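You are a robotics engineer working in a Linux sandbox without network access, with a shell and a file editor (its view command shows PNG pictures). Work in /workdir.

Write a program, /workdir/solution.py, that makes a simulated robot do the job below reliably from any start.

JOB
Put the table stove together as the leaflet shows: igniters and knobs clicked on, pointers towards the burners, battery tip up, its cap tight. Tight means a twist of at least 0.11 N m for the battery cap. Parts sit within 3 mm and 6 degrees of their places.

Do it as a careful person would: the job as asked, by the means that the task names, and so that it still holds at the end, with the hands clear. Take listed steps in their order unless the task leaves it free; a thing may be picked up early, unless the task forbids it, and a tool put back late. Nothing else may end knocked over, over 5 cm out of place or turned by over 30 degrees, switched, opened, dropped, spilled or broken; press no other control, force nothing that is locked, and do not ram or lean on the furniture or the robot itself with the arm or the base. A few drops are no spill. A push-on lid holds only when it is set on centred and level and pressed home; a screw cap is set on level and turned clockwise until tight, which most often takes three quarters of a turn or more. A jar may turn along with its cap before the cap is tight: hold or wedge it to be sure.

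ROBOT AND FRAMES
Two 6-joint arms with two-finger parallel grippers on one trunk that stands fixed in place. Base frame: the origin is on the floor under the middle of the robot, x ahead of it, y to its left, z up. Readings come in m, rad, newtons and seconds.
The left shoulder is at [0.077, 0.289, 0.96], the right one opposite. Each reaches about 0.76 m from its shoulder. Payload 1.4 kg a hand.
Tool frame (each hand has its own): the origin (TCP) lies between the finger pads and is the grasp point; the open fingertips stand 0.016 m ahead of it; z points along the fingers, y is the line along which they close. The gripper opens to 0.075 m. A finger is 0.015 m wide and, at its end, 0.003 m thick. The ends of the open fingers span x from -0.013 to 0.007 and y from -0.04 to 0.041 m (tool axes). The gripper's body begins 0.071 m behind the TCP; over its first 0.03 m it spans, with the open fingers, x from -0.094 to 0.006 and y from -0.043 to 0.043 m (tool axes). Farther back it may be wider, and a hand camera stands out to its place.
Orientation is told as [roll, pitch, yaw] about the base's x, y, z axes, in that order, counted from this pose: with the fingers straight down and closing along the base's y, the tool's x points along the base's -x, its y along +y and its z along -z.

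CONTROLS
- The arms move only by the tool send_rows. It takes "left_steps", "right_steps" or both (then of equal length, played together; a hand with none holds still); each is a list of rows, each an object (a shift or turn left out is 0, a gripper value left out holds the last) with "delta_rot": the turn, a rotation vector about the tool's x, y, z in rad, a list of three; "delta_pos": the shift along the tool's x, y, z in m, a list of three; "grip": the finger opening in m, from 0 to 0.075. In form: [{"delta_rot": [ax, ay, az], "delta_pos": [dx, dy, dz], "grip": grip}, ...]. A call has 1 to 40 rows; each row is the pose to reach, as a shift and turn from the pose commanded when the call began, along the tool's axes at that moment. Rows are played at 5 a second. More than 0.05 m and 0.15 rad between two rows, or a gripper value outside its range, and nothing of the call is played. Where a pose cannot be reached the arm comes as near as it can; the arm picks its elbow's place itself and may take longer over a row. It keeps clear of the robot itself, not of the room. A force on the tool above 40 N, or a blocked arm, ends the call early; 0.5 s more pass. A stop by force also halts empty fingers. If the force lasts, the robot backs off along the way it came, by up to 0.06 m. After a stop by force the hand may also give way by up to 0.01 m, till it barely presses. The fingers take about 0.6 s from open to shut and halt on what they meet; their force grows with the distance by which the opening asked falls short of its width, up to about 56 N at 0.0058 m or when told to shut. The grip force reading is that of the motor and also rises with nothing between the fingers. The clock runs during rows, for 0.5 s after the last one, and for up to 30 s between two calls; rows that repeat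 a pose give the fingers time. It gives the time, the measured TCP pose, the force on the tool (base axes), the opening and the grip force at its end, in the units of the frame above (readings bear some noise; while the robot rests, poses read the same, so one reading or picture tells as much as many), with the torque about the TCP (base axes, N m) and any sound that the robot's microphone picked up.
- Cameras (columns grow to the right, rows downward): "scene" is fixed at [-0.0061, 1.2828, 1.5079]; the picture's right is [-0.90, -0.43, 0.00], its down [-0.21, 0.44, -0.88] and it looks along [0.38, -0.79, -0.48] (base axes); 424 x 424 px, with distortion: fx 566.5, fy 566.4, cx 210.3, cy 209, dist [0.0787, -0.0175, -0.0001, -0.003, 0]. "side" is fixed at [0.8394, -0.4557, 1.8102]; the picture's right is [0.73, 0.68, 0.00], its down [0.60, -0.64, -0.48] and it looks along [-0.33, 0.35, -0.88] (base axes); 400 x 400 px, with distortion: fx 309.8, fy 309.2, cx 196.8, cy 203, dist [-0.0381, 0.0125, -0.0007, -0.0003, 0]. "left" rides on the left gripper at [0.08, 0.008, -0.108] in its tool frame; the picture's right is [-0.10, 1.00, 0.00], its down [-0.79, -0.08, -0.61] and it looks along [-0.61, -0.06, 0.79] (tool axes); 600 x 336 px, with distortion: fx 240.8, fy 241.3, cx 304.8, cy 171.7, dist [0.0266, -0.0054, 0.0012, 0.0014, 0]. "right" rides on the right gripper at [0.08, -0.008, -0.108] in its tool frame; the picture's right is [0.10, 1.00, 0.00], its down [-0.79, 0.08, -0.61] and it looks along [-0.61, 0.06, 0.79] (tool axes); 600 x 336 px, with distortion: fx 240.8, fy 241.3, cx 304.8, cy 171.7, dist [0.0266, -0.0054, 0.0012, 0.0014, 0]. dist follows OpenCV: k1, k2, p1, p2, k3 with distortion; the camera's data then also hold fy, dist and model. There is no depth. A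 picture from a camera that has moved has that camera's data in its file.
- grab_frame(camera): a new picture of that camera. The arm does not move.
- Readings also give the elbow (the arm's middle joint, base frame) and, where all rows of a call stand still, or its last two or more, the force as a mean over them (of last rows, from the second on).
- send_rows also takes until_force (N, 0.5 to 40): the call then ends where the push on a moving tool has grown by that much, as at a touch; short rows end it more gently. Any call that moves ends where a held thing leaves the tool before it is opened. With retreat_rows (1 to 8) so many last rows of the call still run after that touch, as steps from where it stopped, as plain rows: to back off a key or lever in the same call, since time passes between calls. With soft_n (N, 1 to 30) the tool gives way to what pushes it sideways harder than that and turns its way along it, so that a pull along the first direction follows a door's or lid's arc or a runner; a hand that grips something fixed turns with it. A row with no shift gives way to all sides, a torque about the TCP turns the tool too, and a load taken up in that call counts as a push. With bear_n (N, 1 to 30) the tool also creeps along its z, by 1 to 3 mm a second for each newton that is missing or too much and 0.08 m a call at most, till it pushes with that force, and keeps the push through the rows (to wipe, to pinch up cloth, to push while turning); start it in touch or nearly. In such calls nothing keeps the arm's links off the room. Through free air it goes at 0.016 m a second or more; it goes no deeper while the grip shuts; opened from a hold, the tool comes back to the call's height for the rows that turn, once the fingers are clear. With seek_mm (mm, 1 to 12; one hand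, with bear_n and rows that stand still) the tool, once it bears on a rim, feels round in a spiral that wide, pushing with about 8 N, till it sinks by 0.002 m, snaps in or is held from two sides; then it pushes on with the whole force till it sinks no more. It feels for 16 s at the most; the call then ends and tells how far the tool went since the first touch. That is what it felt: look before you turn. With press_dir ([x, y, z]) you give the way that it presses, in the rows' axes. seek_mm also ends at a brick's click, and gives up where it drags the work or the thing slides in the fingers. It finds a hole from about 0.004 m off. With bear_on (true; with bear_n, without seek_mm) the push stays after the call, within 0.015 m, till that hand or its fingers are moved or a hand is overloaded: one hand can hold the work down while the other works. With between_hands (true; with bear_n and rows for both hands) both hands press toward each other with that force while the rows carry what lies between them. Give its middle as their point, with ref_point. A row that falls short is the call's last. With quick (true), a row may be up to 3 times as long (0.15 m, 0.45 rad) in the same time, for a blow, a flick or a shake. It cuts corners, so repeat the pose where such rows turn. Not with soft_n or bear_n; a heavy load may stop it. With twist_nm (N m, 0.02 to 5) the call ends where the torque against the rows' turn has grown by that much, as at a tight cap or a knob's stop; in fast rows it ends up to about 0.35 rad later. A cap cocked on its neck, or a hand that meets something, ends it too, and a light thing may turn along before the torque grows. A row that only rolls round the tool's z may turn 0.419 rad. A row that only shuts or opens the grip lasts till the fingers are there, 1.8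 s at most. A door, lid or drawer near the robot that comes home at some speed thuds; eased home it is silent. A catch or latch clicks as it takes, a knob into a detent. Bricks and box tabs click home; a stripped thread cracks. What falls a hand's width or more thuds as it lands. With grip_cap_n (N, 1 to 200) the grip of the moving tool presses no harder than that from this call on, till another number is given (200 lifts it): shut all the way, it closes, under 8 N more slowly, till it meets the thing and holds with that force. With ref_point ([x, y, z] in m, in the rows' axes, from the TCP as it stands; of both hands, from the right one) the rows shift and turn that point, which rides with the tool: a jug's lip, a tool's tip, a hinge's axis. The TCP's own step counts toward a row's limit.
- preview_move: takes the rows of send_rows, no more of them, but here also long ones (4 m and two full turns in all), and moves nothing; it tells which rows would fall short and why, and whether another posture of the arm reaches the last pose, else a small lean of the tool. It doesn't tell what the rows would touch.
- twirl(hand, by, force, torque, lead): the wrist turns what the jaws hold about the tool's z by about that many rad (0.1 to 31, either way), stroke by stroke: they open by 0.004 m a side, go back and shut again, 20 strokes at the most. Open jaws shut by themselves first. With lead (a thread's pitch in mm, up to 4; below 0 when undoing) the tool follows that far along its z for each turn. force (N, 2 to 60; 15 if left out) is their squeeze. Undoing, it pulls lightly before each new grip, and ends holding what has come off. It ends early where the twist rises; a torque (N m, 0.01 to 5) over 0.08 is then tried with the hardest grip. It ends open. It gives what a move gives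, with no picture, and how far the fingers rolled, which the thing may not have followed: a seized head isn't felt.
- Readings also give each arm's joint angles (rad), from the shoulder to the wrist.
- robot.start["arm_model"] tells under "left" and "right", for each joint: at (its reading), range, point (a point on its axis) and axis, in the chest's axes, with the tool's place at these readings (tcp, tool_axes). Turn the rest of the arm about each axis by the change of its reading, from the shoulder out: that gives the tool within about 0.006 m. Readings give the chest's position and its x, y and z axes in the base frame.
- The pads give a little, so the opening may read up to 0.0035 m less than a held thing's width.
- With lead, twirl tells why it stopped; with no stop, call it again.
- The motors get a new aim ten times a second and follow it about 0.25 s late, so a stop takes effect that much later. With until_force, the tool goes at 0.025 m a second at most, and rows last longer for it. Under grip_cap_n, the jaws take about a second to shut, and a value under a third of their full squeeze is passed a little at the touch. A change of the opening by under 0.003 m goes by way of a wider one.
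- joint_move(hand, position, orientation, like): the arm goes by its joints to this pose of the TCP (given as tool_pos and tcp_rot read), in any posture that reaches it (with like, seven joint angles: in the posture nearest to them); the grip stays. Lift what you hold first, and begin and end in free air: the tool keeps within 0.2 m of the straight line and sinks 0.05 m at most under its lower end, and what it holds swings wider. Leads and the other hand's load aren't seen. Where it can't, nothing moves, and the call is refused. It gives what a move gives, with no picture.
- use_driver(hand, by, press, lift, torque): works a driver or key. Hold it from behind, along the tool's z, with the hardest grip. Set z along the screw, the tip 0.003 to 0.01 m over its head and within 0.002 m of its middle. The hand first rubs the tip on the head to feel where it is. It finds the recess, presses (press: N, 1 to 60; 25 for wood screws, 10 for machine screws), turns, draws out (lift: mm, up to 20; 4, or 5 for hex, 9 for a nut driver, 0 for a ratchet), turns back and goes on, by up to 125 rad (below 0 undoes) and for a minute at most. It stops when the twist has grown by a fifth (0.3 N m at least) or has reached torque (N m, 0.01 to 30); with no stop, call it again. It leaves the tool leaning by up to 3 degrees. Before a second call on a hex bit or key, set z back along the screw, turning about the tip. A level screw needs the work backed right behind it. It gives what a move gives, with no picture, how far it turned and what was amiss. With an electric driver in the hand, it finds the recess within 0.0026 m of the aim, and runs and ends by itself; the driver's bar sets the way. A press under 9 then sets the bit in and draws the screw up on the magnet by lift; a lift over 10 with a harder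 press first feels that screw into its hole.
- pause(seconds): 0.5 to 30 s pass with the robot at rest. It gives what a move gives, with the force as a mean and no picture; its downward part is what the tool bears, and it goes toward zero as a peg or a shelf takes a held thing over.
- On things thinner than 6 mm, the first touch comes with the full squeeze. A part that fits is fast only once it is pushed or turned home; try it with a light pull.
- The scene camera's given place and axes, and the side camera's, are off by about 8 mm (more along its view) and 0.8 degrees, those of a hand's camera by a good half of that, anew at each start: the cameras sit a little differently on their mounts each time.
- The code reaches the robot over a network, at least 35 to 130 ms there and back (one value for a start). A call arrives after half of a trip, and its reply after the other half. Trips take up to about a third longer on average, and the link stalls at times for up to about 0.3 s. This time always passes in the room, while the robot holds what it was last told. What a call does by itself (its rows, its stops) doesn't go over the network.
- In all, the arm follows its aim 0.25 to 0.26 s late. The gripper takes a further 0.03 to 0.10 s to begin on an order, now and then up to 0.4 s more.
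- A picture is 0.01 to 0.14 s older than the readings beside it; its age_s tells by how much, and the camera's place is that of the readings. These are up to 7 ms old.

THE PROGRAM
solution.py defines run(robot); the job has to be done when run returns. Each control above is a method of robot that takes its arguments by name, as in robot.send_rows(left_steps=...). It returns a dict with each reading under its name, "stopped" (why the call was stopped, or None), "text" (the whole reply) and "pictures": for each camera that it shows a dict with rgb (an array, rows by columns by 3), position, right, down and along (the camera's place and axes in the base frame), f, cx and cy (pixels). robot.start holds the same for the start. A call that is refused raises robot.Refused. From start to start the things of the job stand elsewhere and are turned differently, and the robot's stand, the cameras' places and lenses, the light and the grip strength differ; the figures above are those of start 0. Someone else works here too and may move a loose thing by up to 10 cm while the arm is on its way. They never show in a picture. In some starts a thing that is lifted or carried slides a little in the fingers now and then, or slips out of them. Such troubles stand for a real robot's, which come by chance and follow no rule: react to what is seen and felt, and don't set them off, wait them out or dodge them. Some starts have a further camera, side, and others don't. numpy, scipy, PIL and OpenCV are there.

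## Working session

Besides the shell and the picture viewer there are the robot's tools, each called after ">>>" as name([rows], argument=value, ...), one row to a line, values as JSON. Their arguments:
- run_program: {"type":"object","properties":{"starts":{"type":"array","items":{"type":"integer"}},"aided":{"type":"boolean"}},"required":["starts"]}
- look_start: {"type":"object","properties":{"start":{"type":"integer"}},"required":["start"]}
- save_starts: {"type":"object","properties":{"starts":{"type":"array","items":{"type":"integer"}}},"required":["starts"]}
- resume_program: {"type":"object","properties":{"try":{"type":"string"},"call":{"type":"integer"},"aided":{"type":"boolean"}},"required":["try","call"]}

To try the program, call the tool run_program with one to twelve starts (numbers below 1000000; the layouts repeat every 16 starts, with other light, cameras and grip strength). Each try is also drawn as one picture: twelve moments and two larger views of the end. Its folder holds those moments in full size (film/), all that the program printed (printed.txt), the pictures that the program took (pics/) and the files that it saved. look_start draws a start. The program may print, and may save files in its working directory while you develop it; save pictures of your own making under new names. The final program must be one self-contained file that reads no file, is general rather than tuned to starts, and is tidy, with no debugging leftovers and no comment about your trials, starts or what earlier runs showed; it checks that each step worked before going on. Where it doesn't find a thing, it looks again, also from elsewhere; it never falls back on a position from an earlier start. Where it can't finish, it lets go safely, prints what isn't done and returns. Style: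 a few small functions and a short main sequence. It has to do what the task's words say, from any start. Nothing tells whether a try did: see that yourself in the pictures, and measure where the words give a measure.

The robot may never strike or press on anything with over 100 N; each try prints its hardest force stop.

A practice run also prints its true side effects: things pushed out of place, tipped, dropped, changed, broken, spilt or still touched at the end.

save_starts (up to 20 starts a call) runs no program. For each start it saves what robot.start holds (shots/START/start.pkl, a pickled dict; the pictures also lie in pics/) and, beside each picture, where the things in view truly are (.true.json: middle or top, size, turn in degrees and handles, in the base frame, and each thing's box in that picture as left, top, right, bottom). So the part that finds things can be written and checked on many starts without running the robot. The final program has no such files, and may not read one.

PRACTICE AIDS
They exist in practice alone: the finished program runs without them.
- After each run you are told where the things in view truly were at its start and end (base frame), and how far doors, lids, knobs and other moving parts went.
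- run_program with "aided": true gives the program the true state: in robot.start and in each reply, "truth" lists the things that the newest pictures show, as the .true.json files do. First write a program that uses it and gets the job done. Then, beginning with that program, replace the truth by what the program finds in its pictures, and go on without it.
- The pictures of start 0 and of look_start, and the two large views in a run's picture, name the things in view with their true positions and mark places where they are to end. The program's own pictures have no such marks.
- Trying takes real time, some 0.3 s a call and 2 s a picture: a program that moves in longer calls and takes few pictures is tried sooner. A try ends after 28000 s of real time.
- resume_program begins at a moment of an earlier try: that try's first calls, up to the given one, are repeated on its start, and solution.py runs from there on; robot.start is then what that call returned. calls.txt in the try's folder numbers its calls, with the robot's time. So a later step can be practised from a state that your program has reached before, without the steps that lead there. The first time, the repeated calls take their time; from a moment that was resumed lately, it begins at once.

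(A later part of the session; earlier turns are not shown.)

```bash
cd /workdir; ls; wc -l src/*; cat src/10_geometry.py src/20_shapes.py src/25_things.py
```

```text
dev
pics
runs
shots
solution.py
src
src_014
start0
v
   97 src/10_geometry.py
   86 src/20_shapes.py
   86 src/25_things.py
  200 src/30_vision.py
  241 src/35_finding.py
   63 src/40_hand.py
  257 src/50_arm.py
  113 src/60_scene.py
  112 src/70_plan.py
  372 src/80_work.py
 1627 total
import contextlib
import functools
import itertools
from types import SimpleNamespace

import cv2
import numpy as np
from scipy.linalg import block_diag
from scipy.spatial.transform import Rotation

MM = 0.001
DEG = np.pi / 180
AHEAD, LEFT, UP = np.eye(3)
FINGERS_DOWN = np.diag([-1.0, 1.0, -1.0, 1.0])


# ---------------------------------------------------------------- poses (4 x 4 matrices)

def pose(at=(0, 0, 0), turn=(0, 0, 0)):
    T = np.eye(4)
    T[:3, :3] = cv2.Rodrigues(np.array(turn, float))[0] if np.ndim(turn) == 1 else turn
    T[:3, 3] = at
    return T


def turns(axis, angles):
    """One pose for each angle about the axis."""
    T = np.tile(np.eye(4), (*np.shape(angles), 1, 1))
    T[..., :3, :3] = Rotation.from_rotvec(np.multiply.outer(angles, axis)).as_matrix()
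    return T


def rotvec(T):
    return Rotation.from_matrix(T[..., :3, :3]).as_rotvec()


def inverse(T):
    return np.linalg.inv(T)


def carry(T, points):
    return np.asarray(points, float) @ np.swapaxes(T[..., :3, :3], -1, -2) + (
        T[:3, 3] if T.ndim == 2 else T[..., None, :3, 3])


def nudged(T, step, pivot):
    """T after a shift (step[:3]) and a turn (step[3:]) about the pivot."""
    return pose(pivot + step[:3], step[3:]) @ pose(-pivot) @ T


def step_between(A, B, pivot):
    """The step that nudges A to B."""
    change = B @ inverse(A)
    return np.r_[carry(change, pivot) - pivot, rotvec(change)]


def lever(arm):
    """Turns a step about some point into the same step about that point plus arm."""
    M = np.eye(6)
    M[:3, 3:] = np.cross(np.eye(3), arm).T
    return M


def both_axes(T):
    return np.kron(np.eye(2), T[:3, :3])


def spread(shift_mm, turn_deg):
    """The covariance of a step."""
    return np.diag(np.r_[np.ones(3) * shift_mm * MM, np.ones(3) * turn_deg * DEG] ** 2)


def lattice(*spans):
    """Points over a box; each span gives its two ends in mm, and a count."""
    return np.stack(np.meshgrid(*(np.linspace(*span) for span in spans)), -1).reshape(-1, 3) * MM


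def norm(v):
    return np.linalg.norm(v, axis=-1)


def unit(v):
    return v / np.maximum(norm(v), 1e-12)[..., None]


def wrapped(angle, period=2 * np.pi):
    return (angle + period / 2) % period - period / 2


def tilt_of(T):
    return np.arccos(np.clip(T[2, 2], -1, 1))


def yaw_of(T):
    return np.arctan2(T[1, 0] - T[0, 1], T[0, 0] + T[1, 1])


# ---------------------------------------------------------------- shapes

class Shape:
    """A rigid thing made of discs (inner and outer radius, bottom, top[, x, y]) and bars (two corners), in mm.

    Of a smooth or dark thing only the outline shows. Edges below `lowest` are not looked for. Its outer `skin` hides nothing.
    """

    def __init__(self, discs=(), bars=(), dark=False, smooth=False, lowest=-1000, skin=0.3):
        self.discs = np.array([(*disc, 0, 0)[:6] for disc in discs], float).reshape(-1, 6) * MM
        self.bars = np.sort(np.array(bars, float).reshape(-1, 2, 3), axis=1) * MM
        self.dark, self.smooth, self.skin = dark, smooth or dark, skin * MM
        edges = np.concatenate([*self.rims(), *self.bar_edges()])
        self.box = np.percentile(edges[:, 0], (0, 100), axis=0)
        self.radius, self.top = norm(edges[:, 0, :2]).max(), self.box[1, 2]
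        edges = edges[(edges[:, 0, 2] >= lowest * MM) & (self.distance(edges[:, 0]) > -0.2 * MM)]
        self.points, self.steps, self.faces = edges[:, 0], edges[:, 1], edges[:, 2:]
        self.walls = np.array([(x, y, r, z0 + (z1 - z0) * (k + 0.5) / n, (z1 - z0) / n, side)
                               for _, r, z0, z1, x, y in self.discs for n in [int((z1 - z0) / (2 * MM))]
                               for k in range(n) for side in (-1, 1)]).reshape(-1, 6)

    def rims(self):
        """Points on the discs' edges, each with its step along the edge and the normals of its two faces."""
        for inner, outer, bottom, top, x, y in self.discs:
            for (r, out), (z, up) in itertools.product(((outer, 1), (inner, -1)), ((bottom, -1), (top, 1))):
                if r > 0:
                    n = int(np.clip(r / MM * 3, 16, 84))
                    radial = turns(UP, (np.arange(n) + 0.5) * 2 * np.pi / n)[:, :3, 0]
                    yield np.stack([[x, y, z] + r * radial, np.cross(UP, radial) * 2 * np.pi * r / n,
                                    out * radial, up * UP + 0 * radial], 1)

    def bar_edges(self):
        for corners, i, a, b in itertools.product(self.bars, range(3), (0, 1), (0, 1)):
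            j, k = (i + 1) % 3, (i + 2) % 3
            n = int(np.interp((corners[1, i] - corners[0, i]) / MM, (2, 14, 40, 200), (1, 9, 10, 50)))
            edge = np.zeros((n, 4, 3))
            edge[:, 1, i] = (corners[1, i] - corners[0, i]) / n
            edge[:, 0, i] = corners[0, i] + (np.arange(n) + 0.5) * edge[:, 1, i]
            edge[:, 0, j], edge[:, 0, k] = corners[a, j], corners[b, k]
            edge[:, 2, j], edge[:, 3, k] = 2 * a - 1, 2 * b - 1
            yield edge

    def edges(self, eye):
        """The edge points that face the eye, with their steps along the edge and their outward directions."""
        facing = np.einsum("nfi,ni->nf", self.faces, eye - self.points) > 0
        shown = facing.sum(1) == 1 if self.smooth else facing.any(1)
        x, y, r, z, height, side = self.walls.T
        angle = np.arctan2(eye[1] - y, eye[0] - x)
        angle += side * np.arccos(np.minimum(r / (np.hypot(eye[0] - x, eye[1] - y) + 1e-9), 1))
        radial = np.c_[np.cos(angle), np.sin(angle), 0 * angle]
        edges = np.stack([np.vstack([self.points[shown], np.c_[x, y, z] + r[:, None] * radial]),
                          np.vstack([self.steps[shown], np.outer(height, UP)]),
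                          np.vstack([self.faces[shown].sum(1), radial])])
        return edges[:, ~self.hides(2 * edges[0] - eye, eye)] if self.smooth else edges

    def hides(self, points, eye):
        """Whether the shape stands between each point and the eye."""
        ray, skin = (eye - points + 1e-9)[:, None], self.skin
        inner, outer, bottom, top = self.discs.T[:4]
        a, b = ((z - points[:, 2:]) / ray[..., 2] for z in (bottom + skin, top - skin))
        enter, leave = np.maximum(np.minimum(a, b), 0), np.minimum(np.maximum(a, b), 1)
        offset, flat = points[:, None, :2] - self.discs[:, 4:], ray[..., :2]
        nearest = np.clip(-(offset * flat).sum(-1) / (flat ** 2).sum(-1), enter, leave)
        near, first, last = (norm(offset + t[..., None] * flat) for t in (nearest, enter, leave))
        hidden = ((enter < leave) & (near < outer - skin) & (np.maximum(first, last) > inner + skin)).any(1)
        a, b = (self.bars[:, 0] + skin - points[:, None]) / ray, (self.bars[:, 1] - skin - points[:, None]) / ray
        enter, leave = np.minimum(a, b).max(-1), np.maximum(a, b).min(-1)
        return hidden | (np.maximum(enter, 0) < np.minimum(leave, 1)).any(1)

    def distance(self, points):
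        """From each point to the shape; below zero inside it."""
        def outside(gaps):
            return norm(np.maximum(gaps, 0)) + np.minimum(gaps.max(-1), 0)

        inner, outer, bottom, top = self.discs.T[:4]
        r, z = norm(points[:, None, :2] - self.discs[:, 4:]), points[:, 2:]
        gaps = np.stack([np.maximum(r - outer, np.where(inner > 0, inner - r, -1)), np.maximum(bottom - z, z - top)], -1)
        bar_gaps = np.maximum(self.bars[:, 0] - points[:, None], points[:, None] - self.bars[:, 1])
        return np.hstack([outside(gaps), outside(bar_gaps)]).min(1)


def placed(shape, T=np.eye(4)):
    """A thing: a shape at a pose."""
    return SimpleNamespace(shape=shape, pose=T)


# ---------------------------------------------------------------- the stove and its parts (in mm)

# The stove's frame: the middle of its top plate, x from the knobs to the burners, the large burner at +y.
TABLE_Z, MAT_Z, PLATE_Z = 0.74, 0.75, 0.805
SEAT_X, KNOB_X, SIDE_Y, SEAT_TOP = 31.4, -77.3, 95.9, 11.4
STOVE = Shape(
    [disc for y, r, pin in ((SIDE_Y, 44.25, 37), (-SIDE_Y, 37.25, 30)) for disc in (
        (14.5, r, 0, SEAT_TOP, SEAT_X, y), (0, 2.1, SEAT_TOP, 20, SEAT_X - pin, y),
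        (0, 11.6, 0, 2, KNOB_X, y), (0, 4, 2, 19.3, KNOB_X, y))] + [(8, 11.3, 0, 13.2, KNOB_X, 0)],
    [((-109.8, -190, -55), (109.8, 190, 0))], lowest=-1)
# In the mat's frame: the table and two bins at its back, the leaflet that leans back between them, and the mat's label.
MAT = Shape(bars=[((-180, -520, -10), (180, 520, 0))], skin=4)
TABLE = Shape(bars=[((-250, -800, -60), (500, 800, -10)), ((205, 420, -10), (400, 700, 85)), ((205, -700, -10), (400, -420, 85))], skin=6)
BOARD, BOARD_POSE = Shape(bars=[((0, -212, 0), (30, 212, 300))], skin=4), pose([0.208, 0, -0.01], LEFT * 27.5 * DEG)
LABEL = lattice((-178, -178, 1), (490, 510, 2), (10, 10, 1))


class Kind:
    """A sort of part.

    paint: rings (colour, inner and outer radius, height) by which it is known; the first one is searched for.
    seats: where parts of this sort belong on the stove; sink: how far they go down from the first touch;
    drop: how much of that they fall, as the fingers can't follow.
    width and tip: what the fingers span, and how high over the part's foot their tips stay.
    offsets: other holds, from its axis and that height; folds: in how many turns it looks the same (0: in all).
    """

    def __init__(self, name, shape, paint, seats, sink, width, tip, offsets=((0, 0, 0),), folds=0, yaw=0, drop=0, clicks=False):
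        self.name, self.shape, self.paint, self.folds, self.clicks = name, shape, paint, folds, clicks
        self.seats = [pose(np.array(seat) * MM, UP * yaw * DEG) for seat in seats]
        self.sink, self.drop, self.width, self.tip = np.array([sink, drop, width, tip]) * MM
        self.offsets, self.slender = np.array(offsets) * MM, shape.top > 3 * shape.radius


def spill_ring(size, r, y):
    rim = r * 8 / 7 + 32.85
    return Kind(size + " spill ring", Shape([(rim - 1.3, rim, 0, 12.5), (r + 16, rim - 0.5, 0, 0.6)]),
                [("grey", r + 18, rim - 4, 12.5)], [(SEAT_X, y, 0)], SEAT_TOP, 4.5, 4, [(0, rim - 1.5, 0), (0, 1.5 - rim, 0)])


def burner_base(size, r, y):
    return Kind(size + " burner base", Shape([(8, r, 10, 18.6), (8, r - 6.8, 18, 22), (8, 14, 0, 10.5)]),
                [("dark", 0, 6, 22), ("grey", 10, r - 8, 22)], [(SEAT_X, y, 2.5)], 9, 2 * r, 11.5)


def flame_ring(size, r, y):
    return Kind(size + " flame ring", Shape([(r - 5.1, r, 0, 11.6)]),
                [("brass", r - 4.5, r - 0.5, 11.6)], [(SEAT_X, y, 21)], 3.5, 2 * r, 3)


def burner_cap(size, r, y):
    return Kind(size + " burner cap", Shape([(0, r + 0.8, 4.8, 10.5), (0, r - 7, 0, 9), (0, r * 0.64, 6, 13.5)], dark=True, lowest=4),
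                [("dark", 0, r - 1, 13.5)], [(SEAT_X, y, 27)], 5.5, 2 * r + 2, 3.5)


def pan_support(size, r, y):
    ring, tip = r * 8 / 7 + 40.35, r - 3.5
    bars = [bar for R in turns(UP, np.arange(4) * np.pi / 2)[:, :3, :3] for bar in (
        (R @ [ring - 5.9, -2.6, 4], R @ [ring - 0.5, 2.6, 55]), (R @ [tip, -2.8, 47], R @ [ring - 5, 2.8, 55]))]
    return Kind(size + " pan support", Shape([(ring - 6.25, ring, 0, 10)], bars, dark=True),
                [("dark", ring - 5.5, ring - 1, 10)], [(SEAT_X, y, 0)], 12.5, 6.5, 44,
                [(tip + 15, 0, 0), (-tip - 15, 0, 0), (8 - ring, 0, 0)], folds=4, yaw=45)


def for_both_burners(make):
    return make("large", 29, SIDE_Y), make("small", 22, -SIDE_Y)


IGNITER = Kind("igniter", Shape([(0, 6, 0, 19.3), (0, 4.2, 19, 22), (0, 0.9, 20, 25)], smooth=True), [("white", 2, 4, 22)],
               [(SEAT_X - 37, SIDE_Y, SEAT_TOP), (SEAT_X - 30, -SIDE_Y, SEAT_TOP)], 8.6, 12, 6,
               [(0, 0, 0), (0, 0, 7)], clicks=True)
COLLAR = Kind("knob collar", Shape([(12.2, 22, 0, 8.2)]), [("red", 13.5, 20.5, 8.2)],
              [(KNOB_X, SIDE_Y, 0), (KNOB_X, -SIDE_Y, 0)], 2, 44, 2)
KNOB = Kind("knob", Shape([(0, 17, 0, 15), (0, 15.7, 14, 22)], dark=True), [("dark", 0, 14, 22), ("dark", 17, 17, 12)],
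            [(KNOB_X, SIDE_Y, 9), (KNOB_X, -SIDE_Y, 9)], 10.5, 34, 6, folds=1, clicks=True)
KNOB_IN_DETAIL = Shape([(0, 17.1, 0, 9.8), (0, 17, 9, 18), (0, 15, 17, 22)], [((2, -1.55, 20), (15.4, 1.55, 22.8))])
BATTERY = Kind("battery", Shape([(0, 7, 0, 35), (0, 7, 35, 49)]),
               [("green", 7, 7, 20), ("green", 7, 7, 5), ("green", 7, 7, 10), ("grey", 7, 7, 40), ("grey", 7, 7, 44)],
               [(KNOB_X, 0, -33)], 46, 14, 37, drop=12)
BATTERY_CAP = Kind("battery cap", Shape([(0, 16.5, 0, 21.4), (0, 9.9, 20, 27.3)]), [("orange", 0, 8, 27.3), ("dark", 16.5, 16.5, 14)],
                   [(KNOB_X, 0, 6)], 8, 33, 7)
THREAD, PITCH = 6 * MM, 2 * MM
LEAFLET = (*for_both_burners(spill_ring), IGNITER, *for_both_burners(burner_base), *for_both_burners(flame_ring),
           *for_both_burners(burner_cap), *for_both_burners(pan_support), COLLAR, KNOB, BATTERY, BATTERY_CAP)
```

```bash
cd /workdir; cat src/30_vision.py src/35_finding.py
```

```text
# ---------------------------------------------------------------- fitting shapes to pictures

def camera_pose(picture):
    axes = np.array([picture["right"], picture["down"], picture["along"]]).T
    return pose(picture["position"], Rotation.from_matrix(axes).as_matrix())


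def gradients(image, blur=0.8):
    x = np.arange(-3, 4)
    bell = np.exp(-0.5 * (x / blur) ** 2)
    slope, bell = x * bell / (x * x * bell).sum(), bell / bell.sum()
    return cv2.sepFilter2D(image, cv2.CV_32F, slope, bell), cv2.sepFilter2D(image, cv2.CV_32F, bell, slope)


def edge_field(gx, gy, soft=4.0):
    """The edges' directions as cosine and sine of twice their angle, near unit length for a clear edge."""
    power = (gx * gx + gy * gy).sum(-1) + soft ** 2
    return (gx * gx - gy * gy).sum(-1) / power, 2 * (gx * gy).sum(-1) / power


class View:
    """A picture, the pose of its camera, the colour of grey in it, and the pixels that the hand leaves free."""

    def __init__(self, picture, camera, grey=None):
        self.lens, self.rgb, self.camera, self.grey = picture, picture["rgb"], camera, grey
        self.gx, self.gy = gradients(self.rgb)
        self.free = np.zeros(self.rgb.shape[:2], np.uint8)
        self.free[4:-3, 3:-3] = 1
        self.fields = self.colours = None

    @property
    def eye(self):
        return self.camera[:3, 3]

    def pixel(self, points):
        lens, local = self.lens, (points - self.eye) @ self.camera[:3, :3]
        depth = np.maximum(local[..., 2], 0.005)
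        x, y = local[..., 0] / depth, local[..., 1] / depth
        k1, k2, p1, p2 = lens["dist"][:4]
        r2 = np.minimum(x * x + y * y, 3)
        bulge = 1 + k1 * r2 + k2 * r2 * r2
        return np.stack([lens["f"] * (x * bulge + 2 * p1 * x * y + p2 * (r2 + 2 * x * x)) + lens["cx"],
                         lens["fy"] * (y * bulge + p1 * (r2 + 2 * y * y) + 2 * p2 * x * y) + lens["cy"]], -1)

    def at(self, image, pixels):
        u, v = (pixels[..., 0] + 0.5).astype(int), (pixels[..., 1] + 0.5).astype(int)
        return image[np.clip(v, 0, image.shape[0] - 1), np.clip(u, 0, image.shape[1] - 1)]

    def shows(self, points):
        return (self.at(self.free, self.pixel(points)) > 0) & ((points - self.eye) @ self.camera[:3, 2] > 0.02)

    def edges_near(self, pixels, normals, dark, reach):
        """Offsets and weights of the three clearest edges along each normal."""
        offsets = np.arange(-reach, reach + 0.01, 0.5)
        grid = (pixels[:, None] + offsets[:, None] * normals[:, None]).astype(np.float32)
        gx, gy = (cv2.remap(g, grid, None, cv2.INTER_CUBIC, borderMode=cv2.BORDER_REPLICATE) for g in (self.gx, self.gy))
        nx, ny = normals.T[..., None, None].astype(np.float32)
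        across, along = gx * nx + gy * ny, norm(gy * nx - gx * ny)
        across = np.where(dark[:, None], across.sum(-1) / 3 ** 0.5, norm(across))
        before, here, after = across[:, :-2], across[:, 1:-1], across[:, 2:]
        peaks = np.where((here >= before) & (here > after), np.maximum(here - 1.3 * along[:, 1:-1], 0), 0)
        places = offsets[1:-1] + 0.25 * (before - after) / np.minimum(before - 2 * here + after, -1e-6)
        best = np.argsort(-peaks, 1)[:, :3]
        peaks = np.take_along_axis(peaks, best, 1)
        return np.take_along_axis(places, best, 1), peaks ** 2 / (peaks ** 2 + 9) * np.sqrt(peaks / (peaks[:, :1] + 1e-6))

    def rough_match(self, pixels, normals, dark):
        """How well each set of pixels lies on edges that run across the normals."""
        if self.fields is None:
            gx, gy = self.gx.sum(-1), self.gy.sum(-1)
            length = np.sqrt(gx * gx + gy * gy + 20 ** 2)
            fields = np.dstack([*edge_field(self.gx, self.gy), gx / length, gy / length])
            self.fields = cv2.GaussianBlur(fields * self.free[..., None], (0, 0), 1.2)
        nx, ny = normals.T
        wanted = np.c_[~dark * (nx * nx - ny * ny), ~dark * 2 * nx * ny, dark * nx, dark * ny]
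        return np.einsum("snk,nk->s", self.at(self.fields, pixels), wanted.astype(np.float32))


def edges_in(view, things, others=(), motion=np.eye(4)):
    """The edge points of the things that the view shows, once they have moved by `motion`."""
    moved = [(thing.shape, motion @ thing.pose) for thing in things]
    found = []
    for shape, T in moved:
        points, steps, outward = shape.edges(carry(inverse(T), view.eye))
        found.append(np.c_[carry(T, points), steps @ T[:3, :3].T, outward @ T[:3, :3].T, np.full(len(points), shape.dark)])
    found = np.vstack(found)
    found = found[view.shows(found[:, :3])]
    for shape, T in moved + [(thing.shape, thing.pose) for thing in others]:
        back = inverse(T)
        found = found[~shape.hides(carry(back, found[:, :3]), carry(back, view.eye))]
    back = inverse(motion)
    return SimpleNamespace(points=carry(back, found[:, :3]), steps=found[:, 3:6] @ back[:3, :3].T,
                           outward=found[:, 6:9] @ back[:3, :3].T, dark=found[:, 9] > 0)


def projected(view, edges, step, pivot):
    """Pixels, normals and lengths of the edge points after the step, and how a further step moves the pixels."""
    motion = nudged(np.eye(4), step, pivot)
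    points = carry(motion, edges.points)
    shifts = np.stack([0 * points, 0.01 * edges.steps @ motion[:3, :3].T, 1e-5 * edges.outward @ motion[:3, :3].T,
                       *(1e-5 * axis + 0 * points for axis in np.eye(3))])
    pixels = view.pixel(points + shifts)
    along, outward, by_shift = pixels[1] - pixels[0], pixels[2] - pixels[0], (pixels[3:] - pixels[0]).transpose(1, 2, 0) / 1e-5
    normals = unit(along[:, ::-1] * [-1, 1])
    normals *= np.where((normals * outward).sum(1) < 0, -1, 1)[:, None]
    by_turn = np.cross((points - pivot - step[:3])[:, None], by_shift)
    return pixels[0], normals, 100 * norm(along), np.concatenate([by_shift, by_turn], -1)


def refine(view, edges, pivot, cov, step, scales):
    """Draws the edge points to the picture's edges; cov holds the step near zero.

    Blur lets outlines look a little fatter or thinner, so a seventh unknown moves all of them outwards.
    """
    prior, step = np.linalg.inv(block_diag(cov + 1e-12 * np.eye(6), 0.35 ** 2)), np.r_[step, 0]
    for scale in scales:
        pixels, normals, lengths, moves = projected(view, edges, step[:6], pivot)
        slopes = np.c_[np.einsum("nk,nki->ni", normals, moves), np.ones(len(pixels))]
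        offsets, weights = view.edges_near(pixels + step[6] * normals, normals, edges.dark, max(2.5 * scale, 2.5))
        trust, change = np.minimum(lengths / 3, 1)[:, None] / max(scale, 2) ** 2, np.zeros(7)
        for _ in range(4):
            pull = weights * np.exp(-0.5 * ((offsets - (slopes @ change)[:, None]) / scale) ** 2)
            pull *= trust / (pull.sum(1, keepdims=True) + 0.15)
            information = (slopes.T * pull.sum(1)) @ slopes + prior
            change = np.linalg.solve(information, slopes.T @ (pull * offsets).sum(1) - prior @ step)
        step = step + change
    met = (weights * np.exp(-0.5 * ((offsets - (slopes @ change)[:, None]) / 0.7) ** 2)).max(1)
    return SimpleNamespace(step=step[:6], cov=np.linalg.inv(information)[:6, :6], support=met @ lengths / lengths.sum(),
                           length=lengths.sum(), surprise=np.sqrt(step @ prior @ step))


def rough_steps(view, edges, pivot, start, cov, count):
    """The most promising among many steps drawn from cov round the start."""
    some = slice(None, None, 1 + len(edges.points) // 150)
    pixels, normals, _, moves = (a[some] for a in projected(view, edges, start, pivot))
    steps = np.random.default_rng(0).multivariate_normal(np.zeros(6), cov, 300 * count, method="eigh")
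    shifts = (steps @ moves.reshape(-1, 6).T).astype(np.float32).reshape(len(steps), -1, 2)
    scores = view.rough_match(pixels.astype(np.float32) + shifts, normals, edges.dark[some])
    return start + steps[np.argsort(-scores)[:count]]


def fit(view, things, pivot, cov, others=(), tries=4, start=np.zeros(6), search=None):
    """The step about the pivot that lays the things on the picture's edges, and the share of them that is met."""
    nothing = SimpleNamespace(step=np.zeros(6), cov=cov, support=0.0, length=0.0, surprise=0.0)
    edges = edges_in(view, things, others, nudged(np.eye(4), start, pivot))
    if len(edges.points) < 12:
        return nothing
    starts = [start, *(rough_steps(view, edges, pivot, start, cov if search is None else search, tries) if tries else ())]
    best = max((refine(view, edges, pivot, cov, step, (2.5, 1.5, 1.0)) for step in starts),
               key=lambda found: found.support - 0.004 * found.surprise ** 2)
    edges = edges_in(view, things, others, nudged(np.eye(4), best.step, pivot))
    return refine(view, edges, pivot, cov, best.step, (1.5, 1.0, 0.7, 0.5)) if len(edges.points) >= 12 else nothing


class Plane:
    """A view laid flat on a level plane over the table. Its weights fade with distance, and are zero where it is hidden."""
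    CELL = 2 * MM
    X, Y = np.arange(0.1, 0.9, CELL), np.arange(-0.8, 0.8, CELL)

    def __init__(self, view, height, stove=None):
        rows, columns = abs(self.X - view.eye[0]) < 0.42, abs(self.Y - view.eye[1]) < 0.42
        x, y, self.cells = self.X[rows], self.Y[columns], np.ix_(rows, columns)
        self.points = np.dstack([*np.meshgrid(x, y, indexing="ij"), np.full((len(x), len(y)), height)]).astype(np.float32)
        self.pixels, free = view.pixel(self.points).astype(np.float32), view.free.copy()
        if stove and height < PLATE_Z:
            outline = view.pixel(carry(stove.pose, lattice((-110, 110, 6), (-190, 190, 9), ((height - PLATE_Z) / MM, 0, 2))))
            cv2.fillConvexPoly(free, cv2.convexHull(outline.astype(np.int32)), 0)
        self.free = np.float32(view.shows(self.points) * view.at(free, self.pixels))
        self.weights = self.free * np.float32(np.exp(-(norm(self.points - view.eye) / 0.3) ** 2) * 2.7)
        self.rgb = self.laid(view.rgb)
        self.field = [f * self.free for f in edge_field(*gradients(self.rgb))]

    def laid(self, image):
        return cv2.remap(image, self.pixels, None, cv2.INTER_LINEAR, borderMode=cv2.BORDER_REPLICATE)

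    def grid(self, radius):
        reach = int(radius / self.CELL) + 3
        return np.mgrid[-reach:reach + 1, -reach:reach + 1].astype(np.float32) * self.CELL

    def circles(self, radius):
        """For each place, how much of a circle round it runs along edges."""
        down, across = self.grid(radius)
        ring = np.exp(-0.5 * ((np.hypot(down, across) - radius) / (1.5 * MM)) ** 2)
        twice = 2 * np.arctan2(down, across)
        votes = sum(cv2.filter2D(f, -1, ring * g(twice)) for f, g in zip(self.field, (np.cos, np.sin)))
        return votes / ring.sum()

    def mean(self, image, inner, outer):
        """For each place, the image's mean over a ring round it."""
        radius = np.hypot(*self.grid(outer))
        ring = ((radius >= inner) & (radius <= outer)).astype(np.float32)
        return cv2.filter2D(image * self.free, -1, ring / ring.sum())

    def peaks(self, score, count, apart):
        size = int(apart / self.CELL) | 1
        rows, columns = np.nonzero(score >= cv2.dilate(score, np.ones((size, size))).clip(1e-3))
        best = np.argsort(-score[rows, columns])[:count]
        return [(score[i, j], self.points[i, j].astype(float)) for i, j in zip(rows[best], columns[best])]


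# ---------------------------------------------------------------- finding parts

def ramp(x, zero, one):
    return np.clip((x - zero) / (one - zero), 0, 1)


def mat_colour(view, stove):
    """The colour of the grey mat, as the plate's cream shows it."""
    points = carry(stove.pose, lattice((-100, 100, 12), (-180, 180, 20), (0, 0, 1)))
    return np.percentile(view.at(view.rgb, view.pixel(points[view.shows(points)])), 65, axis=0) / [1.62, 1.56, 1.41]


def colours_of(view):
    """How much each pixel is of each colour."""
    if view.colours is None:
        r, g, b = np.moveaxis(view.rgb / view.grey.astype(np.float32), -1, 0)
        light = (r + g + b) / 3
        red, yellow = (r - g) / (light + 0.05), (g - b) / (light + 0.05)
        plain = ramp(np.hypot(red, yellow), 0.26, 0.14)
        spot = view.rgb[..., 2] / (cv2.medianBlur(view.rgb[..., 2].copy(), 55) + np.float32(1))
        view.colours = {
            "dark": ramp(light, 0.75, 0.45) * ramp(np.hypot(red, yellow), 0.45, 0.25),
            "grey": ramp(light, 0.35, 0.55) * plain,
            "white": ramp(spot, 1.05, 1.25) * ramp(light, 0.55, 0.85) * ramp(np.hypot(red, yellow), 0.32, 0.18),
            "wood": ramp(red + yellow, 0.15, 0.3),
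            "red": ramp(red, 0.3, 0.55) * ramp(yellow, 0.28, 0.15),
            "orange": ramp(red, 0.45, 0.65) * ramp(yellow, 0.15, 0.28),
            "brass": ramp(yellow, 0.33, 0.48) * ramp(red, 0.6, 0.45) * ramp(red, -0.05, 0.05),
            "green": ramp(yellow - red, 0.1, 0.3) * ramp(red, 0.08, -0.04)}
    return view.colours


class Part:
    """A loose part, its pose, and the doubt about that as the covariance of a step about its middle."""

    def __init__(self, kind, T, cov, shape=None):
        self.kind, self.shape, self.pose, self.cov = kind, shape or kind.shape, T, cov

    @property
    def middle(self):
        return carry(self.pose, UP * self.shape.top / 2)

    @property
    def lying(self):
        return tilt_of(self.pose) > 50 * DEG

    def shown(self, view, others):
        """The share of the part that the view shows."""
        points = carry(self.pose, self.shape.points[::5])
        return visible(view, points, others).mean()

    def painted(self, view, T, others):
        """How well the colours agree with the part at this pose."""
        shares, ring = [], turns(UP, np.arange(24) * np.pi / 12)[:, :3, 0]
        for colour, inner, outer, z in self.kind.paint:
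            if colour == "white" and self.lying:
                inner, outer, z = 6, 6, 11
            points = carry(T, (ring * np.resize(np.linspace(inner, outer, 5), 24)[:, None] + UP * z) * MM)
            points = points[visible(view, points, [placed(self.shape, T), *others])]
            if len(points):
                shares.append(view.at(colours_of(view)[colour], view.pixel(points)).mean())
        return np.mean(shares) if shares else 0.0

    def has_ends(self, view, T):
        """How clearly the colour changes at the ends of a lying part, which tells it from a stretch of some long edge."""
        axis = carry(T, np.outer([-0.35, -0.2, 0.2, 0.35, 0.5, 0.65, 1.15, 1.3], UP * self.shape.top))
        below, foot, head, above = np.log1p(view.at(view.rgb, view.pixel(axis)).reshape(4, 2, 3).mean(1))
        return ramp(abs(below - foot).max() + abs(head - above).max(), 0.15, 0.45)

    def match(self, view, others, slack, tries=2):
        """Fits the part to a view whose own place is in doubt by `slack`; the score tells how well that went."""
        found = fit(view, [self], self.middle, self.cov + slack, others, tries)
        T = nudged(self.pose, found.step, self.middle)
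        found.score = found.support * ramp(self.painted(view, T, others), 0.05, 0.6) * (self.has_ends(view, T) if self.lying else 1)
        return found

    def take_in(self, found, slack):
        prior = self.cov + slack
        gain = self.cov @ np.linalg.inv(prior)
        self.pose = nudged(self.pose, gain @ found.step, self.middle)
        self.cov = self.cov - gain @ (prior - found.cov) @ gain.T


def in_sight(eye, points, things):
    """Whether none of the things stands between the eye and each point."""
    clear = np.ones(len(points), bool)
    for thing in things:
        back = inverse(thing.pose)
        clear &= ~thing.shape.hides(carry(back, points), carry(back, eye))
    return clear


def visible(view, points, things):
    return view.shows(points) & in_sight(view.eye, points, things)


def stove_guesses(view):
    """Poses of the stove that put its two burner seats on circles in the picture."""
    plane, apart = Plane(view, PLATE_Z + SEAT_TOP * MM), 2 * SIDE_Y * MM
    large, small = (plane.peaks(plane.circles(r), 7, 0.04) for r in STOVE.discs[[0, 4], 1])
    pairs = sorted(((s + t, a, b) for s, a in large for t, b in small if abs(norm(a - b) - apart) < 0.035), key=lambda pair: -pair[0])
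    return [pose(view.eye + ((a + b) / 2 - view.eye) * apart / norm(a - b), UP * np.arctan2(b[0] - a[0], a[1] - b[1]))
            @ pose(np.array([-SEAT_X, 0, -SEAT_TOP]) * MM) for _, a, b in pairs[:4]]


def stove_sighting(view):
    """The stove's pose as it appears in the view, or None."""
    for seen in stove_guesses(view):
        for needed in (0.15, 0.25, 0.6):
            pivot = carry(seen, [SEAT_X * MM, 0, 0])
            found = fit(view, [placed(STOVE, seen)], pivot, spread([3, 3, 5], [3, 3.5, 1.2]), tries=12)
            seen = nudged(seen, found.step, pivot)
            if found.support < needed:
                break
        else:
            return seen
    return None


def blended(layers):
    """The weighted mean of maps over the table, each given as its plane, values and weights."""
    total, weight = np.zeros((2, len(Plane.X), len(Plane.Y)), np.float32)
    for plane, values, weights in layers:
        total[plane.cells] += values * weights
        weight[plane.cells] += weights
    return total, weight


def mat_under(stove, views):
    """The mat, laid round the stove so that the table's wood begins at its edges."""
    layers = []
    for view in views:
        plane = Plane(view, MAT_Z, stove)
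        layers.append((plane, plane.laid(colours_of(view)["wood"]), plane.weights))
    maps = np.dstack(blended(layers))

    def best_shift(T, axis):
        half, other = MAT.bars[0, 1, [axis, 1 - axis]] / MM
        spans = ((-half - 110, half + 110, int(half) + 111), (-other, other, 120))
        cells = (carry(T, lattice(*spans[::1 - 2 * axis], (0, 0, 1)))[:, 1::-1] - [Plane.Y[0], Plane.X[0]]) / Plane.CELL
        shape = (spans[1 - axis][2], spans[axis][2], 2)
        wood, weight = cv2.remap(maps, np.float32(cells).reshape(shape), None, cv2.INTER_LINEAR).sum(axis).T
        rise = np.convolve(wood / (weight + 1), [1, 1, 1, 1, 0, -1, -1, -1, -1], "same")
        scores = rise[int(half):] - rise[:-int(half)]
        return scores.max(), (np.argmax(scores) - 55) * 2 * MM

    options = []
    for yaw in np.arange(-8, 8.1, 0.2) * DEG:
        T = pose([*stove.pose[:2, 3], MAT_Z], UP * yaw) @ pose(-0.02 * AHEAD)
        (along, x), (across, y) = best_shift(T, 0), best_shift(T, 1)
        options.append((2 * along + across, T @ pose([x, y, 0])))
    return placed(MAT, max(options, key=lambda option: option[0])[1])


def likely_places(view, kinds, level, possible):
    """For each kind, where the view looks like such a part standing at about that level, and how much."""
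    plane, places = Plane(view, level + 0.012), {}
    for kind in kinds:
        colour, inner, outer, z = kind.paint[0]
        inner, outer, around = (0, 5, 15) if kind.slender else (inner, outer, outer + 5)
        share = plane.laid(colours_of(view)[colour])
        score = plane.mean(share, inner * MM, outer * MM)
        if colour != "grey":
            score -= plane.mean(share, around * MM, (around + 5) * MM) * (2 if kind.slender else 1)
        if not kind.slender:
            score *= ramp(plane.circles(kind.shape.discs[0, 1]), -0.05, 0.6)
        height = level + z * MM
        peaks = [(value, view.eye + (place - view.eye) * (height - view.eye[2]) / (place[2] - view.eye[2]))
                 for value, place in plane.peaks(score, 20 * len(kind.seats), 0.02) if value > 0.1]
        places[kind] = [(value, place) for value, place in peaks if possible(kind, place)][:5 * len(kind.seats)]
    return places


def guesses_at(place, kind, view):
    """The ways in which a part of this kind may stand, lean over the mat's edge or lie, with its paint at the place."""
    ray, z = (place - view.eye) / (place - view.eye)[2], kind.paint[0][3] * MM
    leans = [(0, 0)] + [(0.3, way) for way in np.arange(4) * np.pi / 2 if kind.folds != 4]
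    if kind.slender:
        leans = [(0, 0)] + [(lean, way) for lean, ways in ((np.pi / 2, 12), (0.8, 6)) for way in np.arange(ways) * 2 * np.pi / ways]
    for (lean, way), yaw in itertools.product(leans, (0, 30, 60) if kind.folds == 4 else (0,)):
        turn, lying = pose(turn=UP * way) @ pose(turn=LEFT * lean) @ pose(turn=UP * (yaw * DEG - way)), lean > 1
        cov = spread([2.5, 2.5, 1], [8, 8, 12 if kind.slender else 1] if lean else [3, 3, 10 if kind.folds == 4 else 1])
        cov[:3, :3] += np.outer(ray, ray) * (5 * MM) ** 2
        cov[:3, :3] += np.outer(turn[:3, 2], turn[:3, 2]) * (lying * 5 * MM) ** 2
        paint_at = place + ray * (kind.shape.radius - z if lying else 0)
        yield Part(kind, pose(paint_at) @ turn @ pose(-UP * (0.42 * kind.shape.top if lying else z)), cov)


def best_pose(guesses, views, others, slack):
    """The guess that the views, in their order, bear out best, improved by them."""
    for part in guesses:
        part.scores, part.score = [], 0
    for view, kept in zip(views, (3, 2, 2, 1, 1)):
        for part in guesses:
            found = part.match(view, others, slack, 1 if len(guesses) > 5 else 2)
            part.scores.append(found.score - 0.004 * found.surprise ** 2)
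            if found.score > 0.25:
                part.take_in(found, slack)
            counted = sorted(part.scores)[len(part.scores) // 4:]
            part.score = sum(counted) / (len(counted) + 0.3) - 0.04 * (tilt_of(part.pose) > 8 * DEG)
        guesses = sorted(guesses, key=lambda part: -part.score)[:kept]
    return guesses[0]


def overlap(part, place, radius=0):
    return norm(part.middle - place) < max(part.shape.radius, radius, 0.012)


def candidates(kind, views, places, things, slack, tried):
    """Parts of this kind at the places on which the views agree most, other than those in `tried`, to which they are added."""
    def open_to(view, place):
        return norm(view.eye - place) < 0.52 and visible(view, place[None], things)[0]

    votes = [(value, place, view) for view, found in zip(views, places) for value, place in found[kind]
             if open_to(view, place) and not any(overlap(thing, place) for thing in things if isinstance(thing, Part))]
    ranked, parts = [], []
    for value, place, view in votes:
        showing = [other for other in views if open_to(other, place)]
        agreeing = sum(max([v for v, p, by in votes if by is other and norm(p - place) < 0.018], default=0) for other in showing)
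        ranked.append((agreeing / (len(showing) + 1) + 0.3 * value - 0.3 * norm(view.eye - place), place, view, showing))
    for _, place, view, showing in sorted(ranked, key=lambda entry: -entry[0]):
        if len(parts) < 3 * len(kind.seats) and all(norm(place - other) > max(kind.shape.radius / 2, 0.018) for other in tried):
            tried.append(place)
            guesses = list(guesses_at(place, kind, view))
            showing = [other for other in showing if other is not view and guesses[0].shown(other, things) > 0.6]
            parts.append(best_pose(guesses, [view, *sorted(showing, key=lambda other: norm(other.eye - place))], things, slack))
    return parts


def find_parts(kinds, views, things, possible, level=MAT_Z - 0.003):
    """The most convincing parts that fit side by side at possible places; `kinds` names each kind as often as it is wanted."""
    places, tried = [likely_places(view, set(kinds), level, possible) for view in views], {kind: [] for kind in kinds}
    wanted, parts, chosen = list(kinds), [], []
    for needed in (0.5, 0.35, 0.2):
        for kind in dict.fromkeys(wanted):
            parts += candidates(kind, views, places, things + chosen, spread(2, 0.5), tried[kind])
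        for part in sorted(parts, key=lambda part: -part.score):
            if part.score > needed and part.kind in wanted and not any(overlap(other, part.middle, part.shape.radius) for other in chosen):
                chosen.append(part)
                wanted.remove(part.kind)
    return chosen
```

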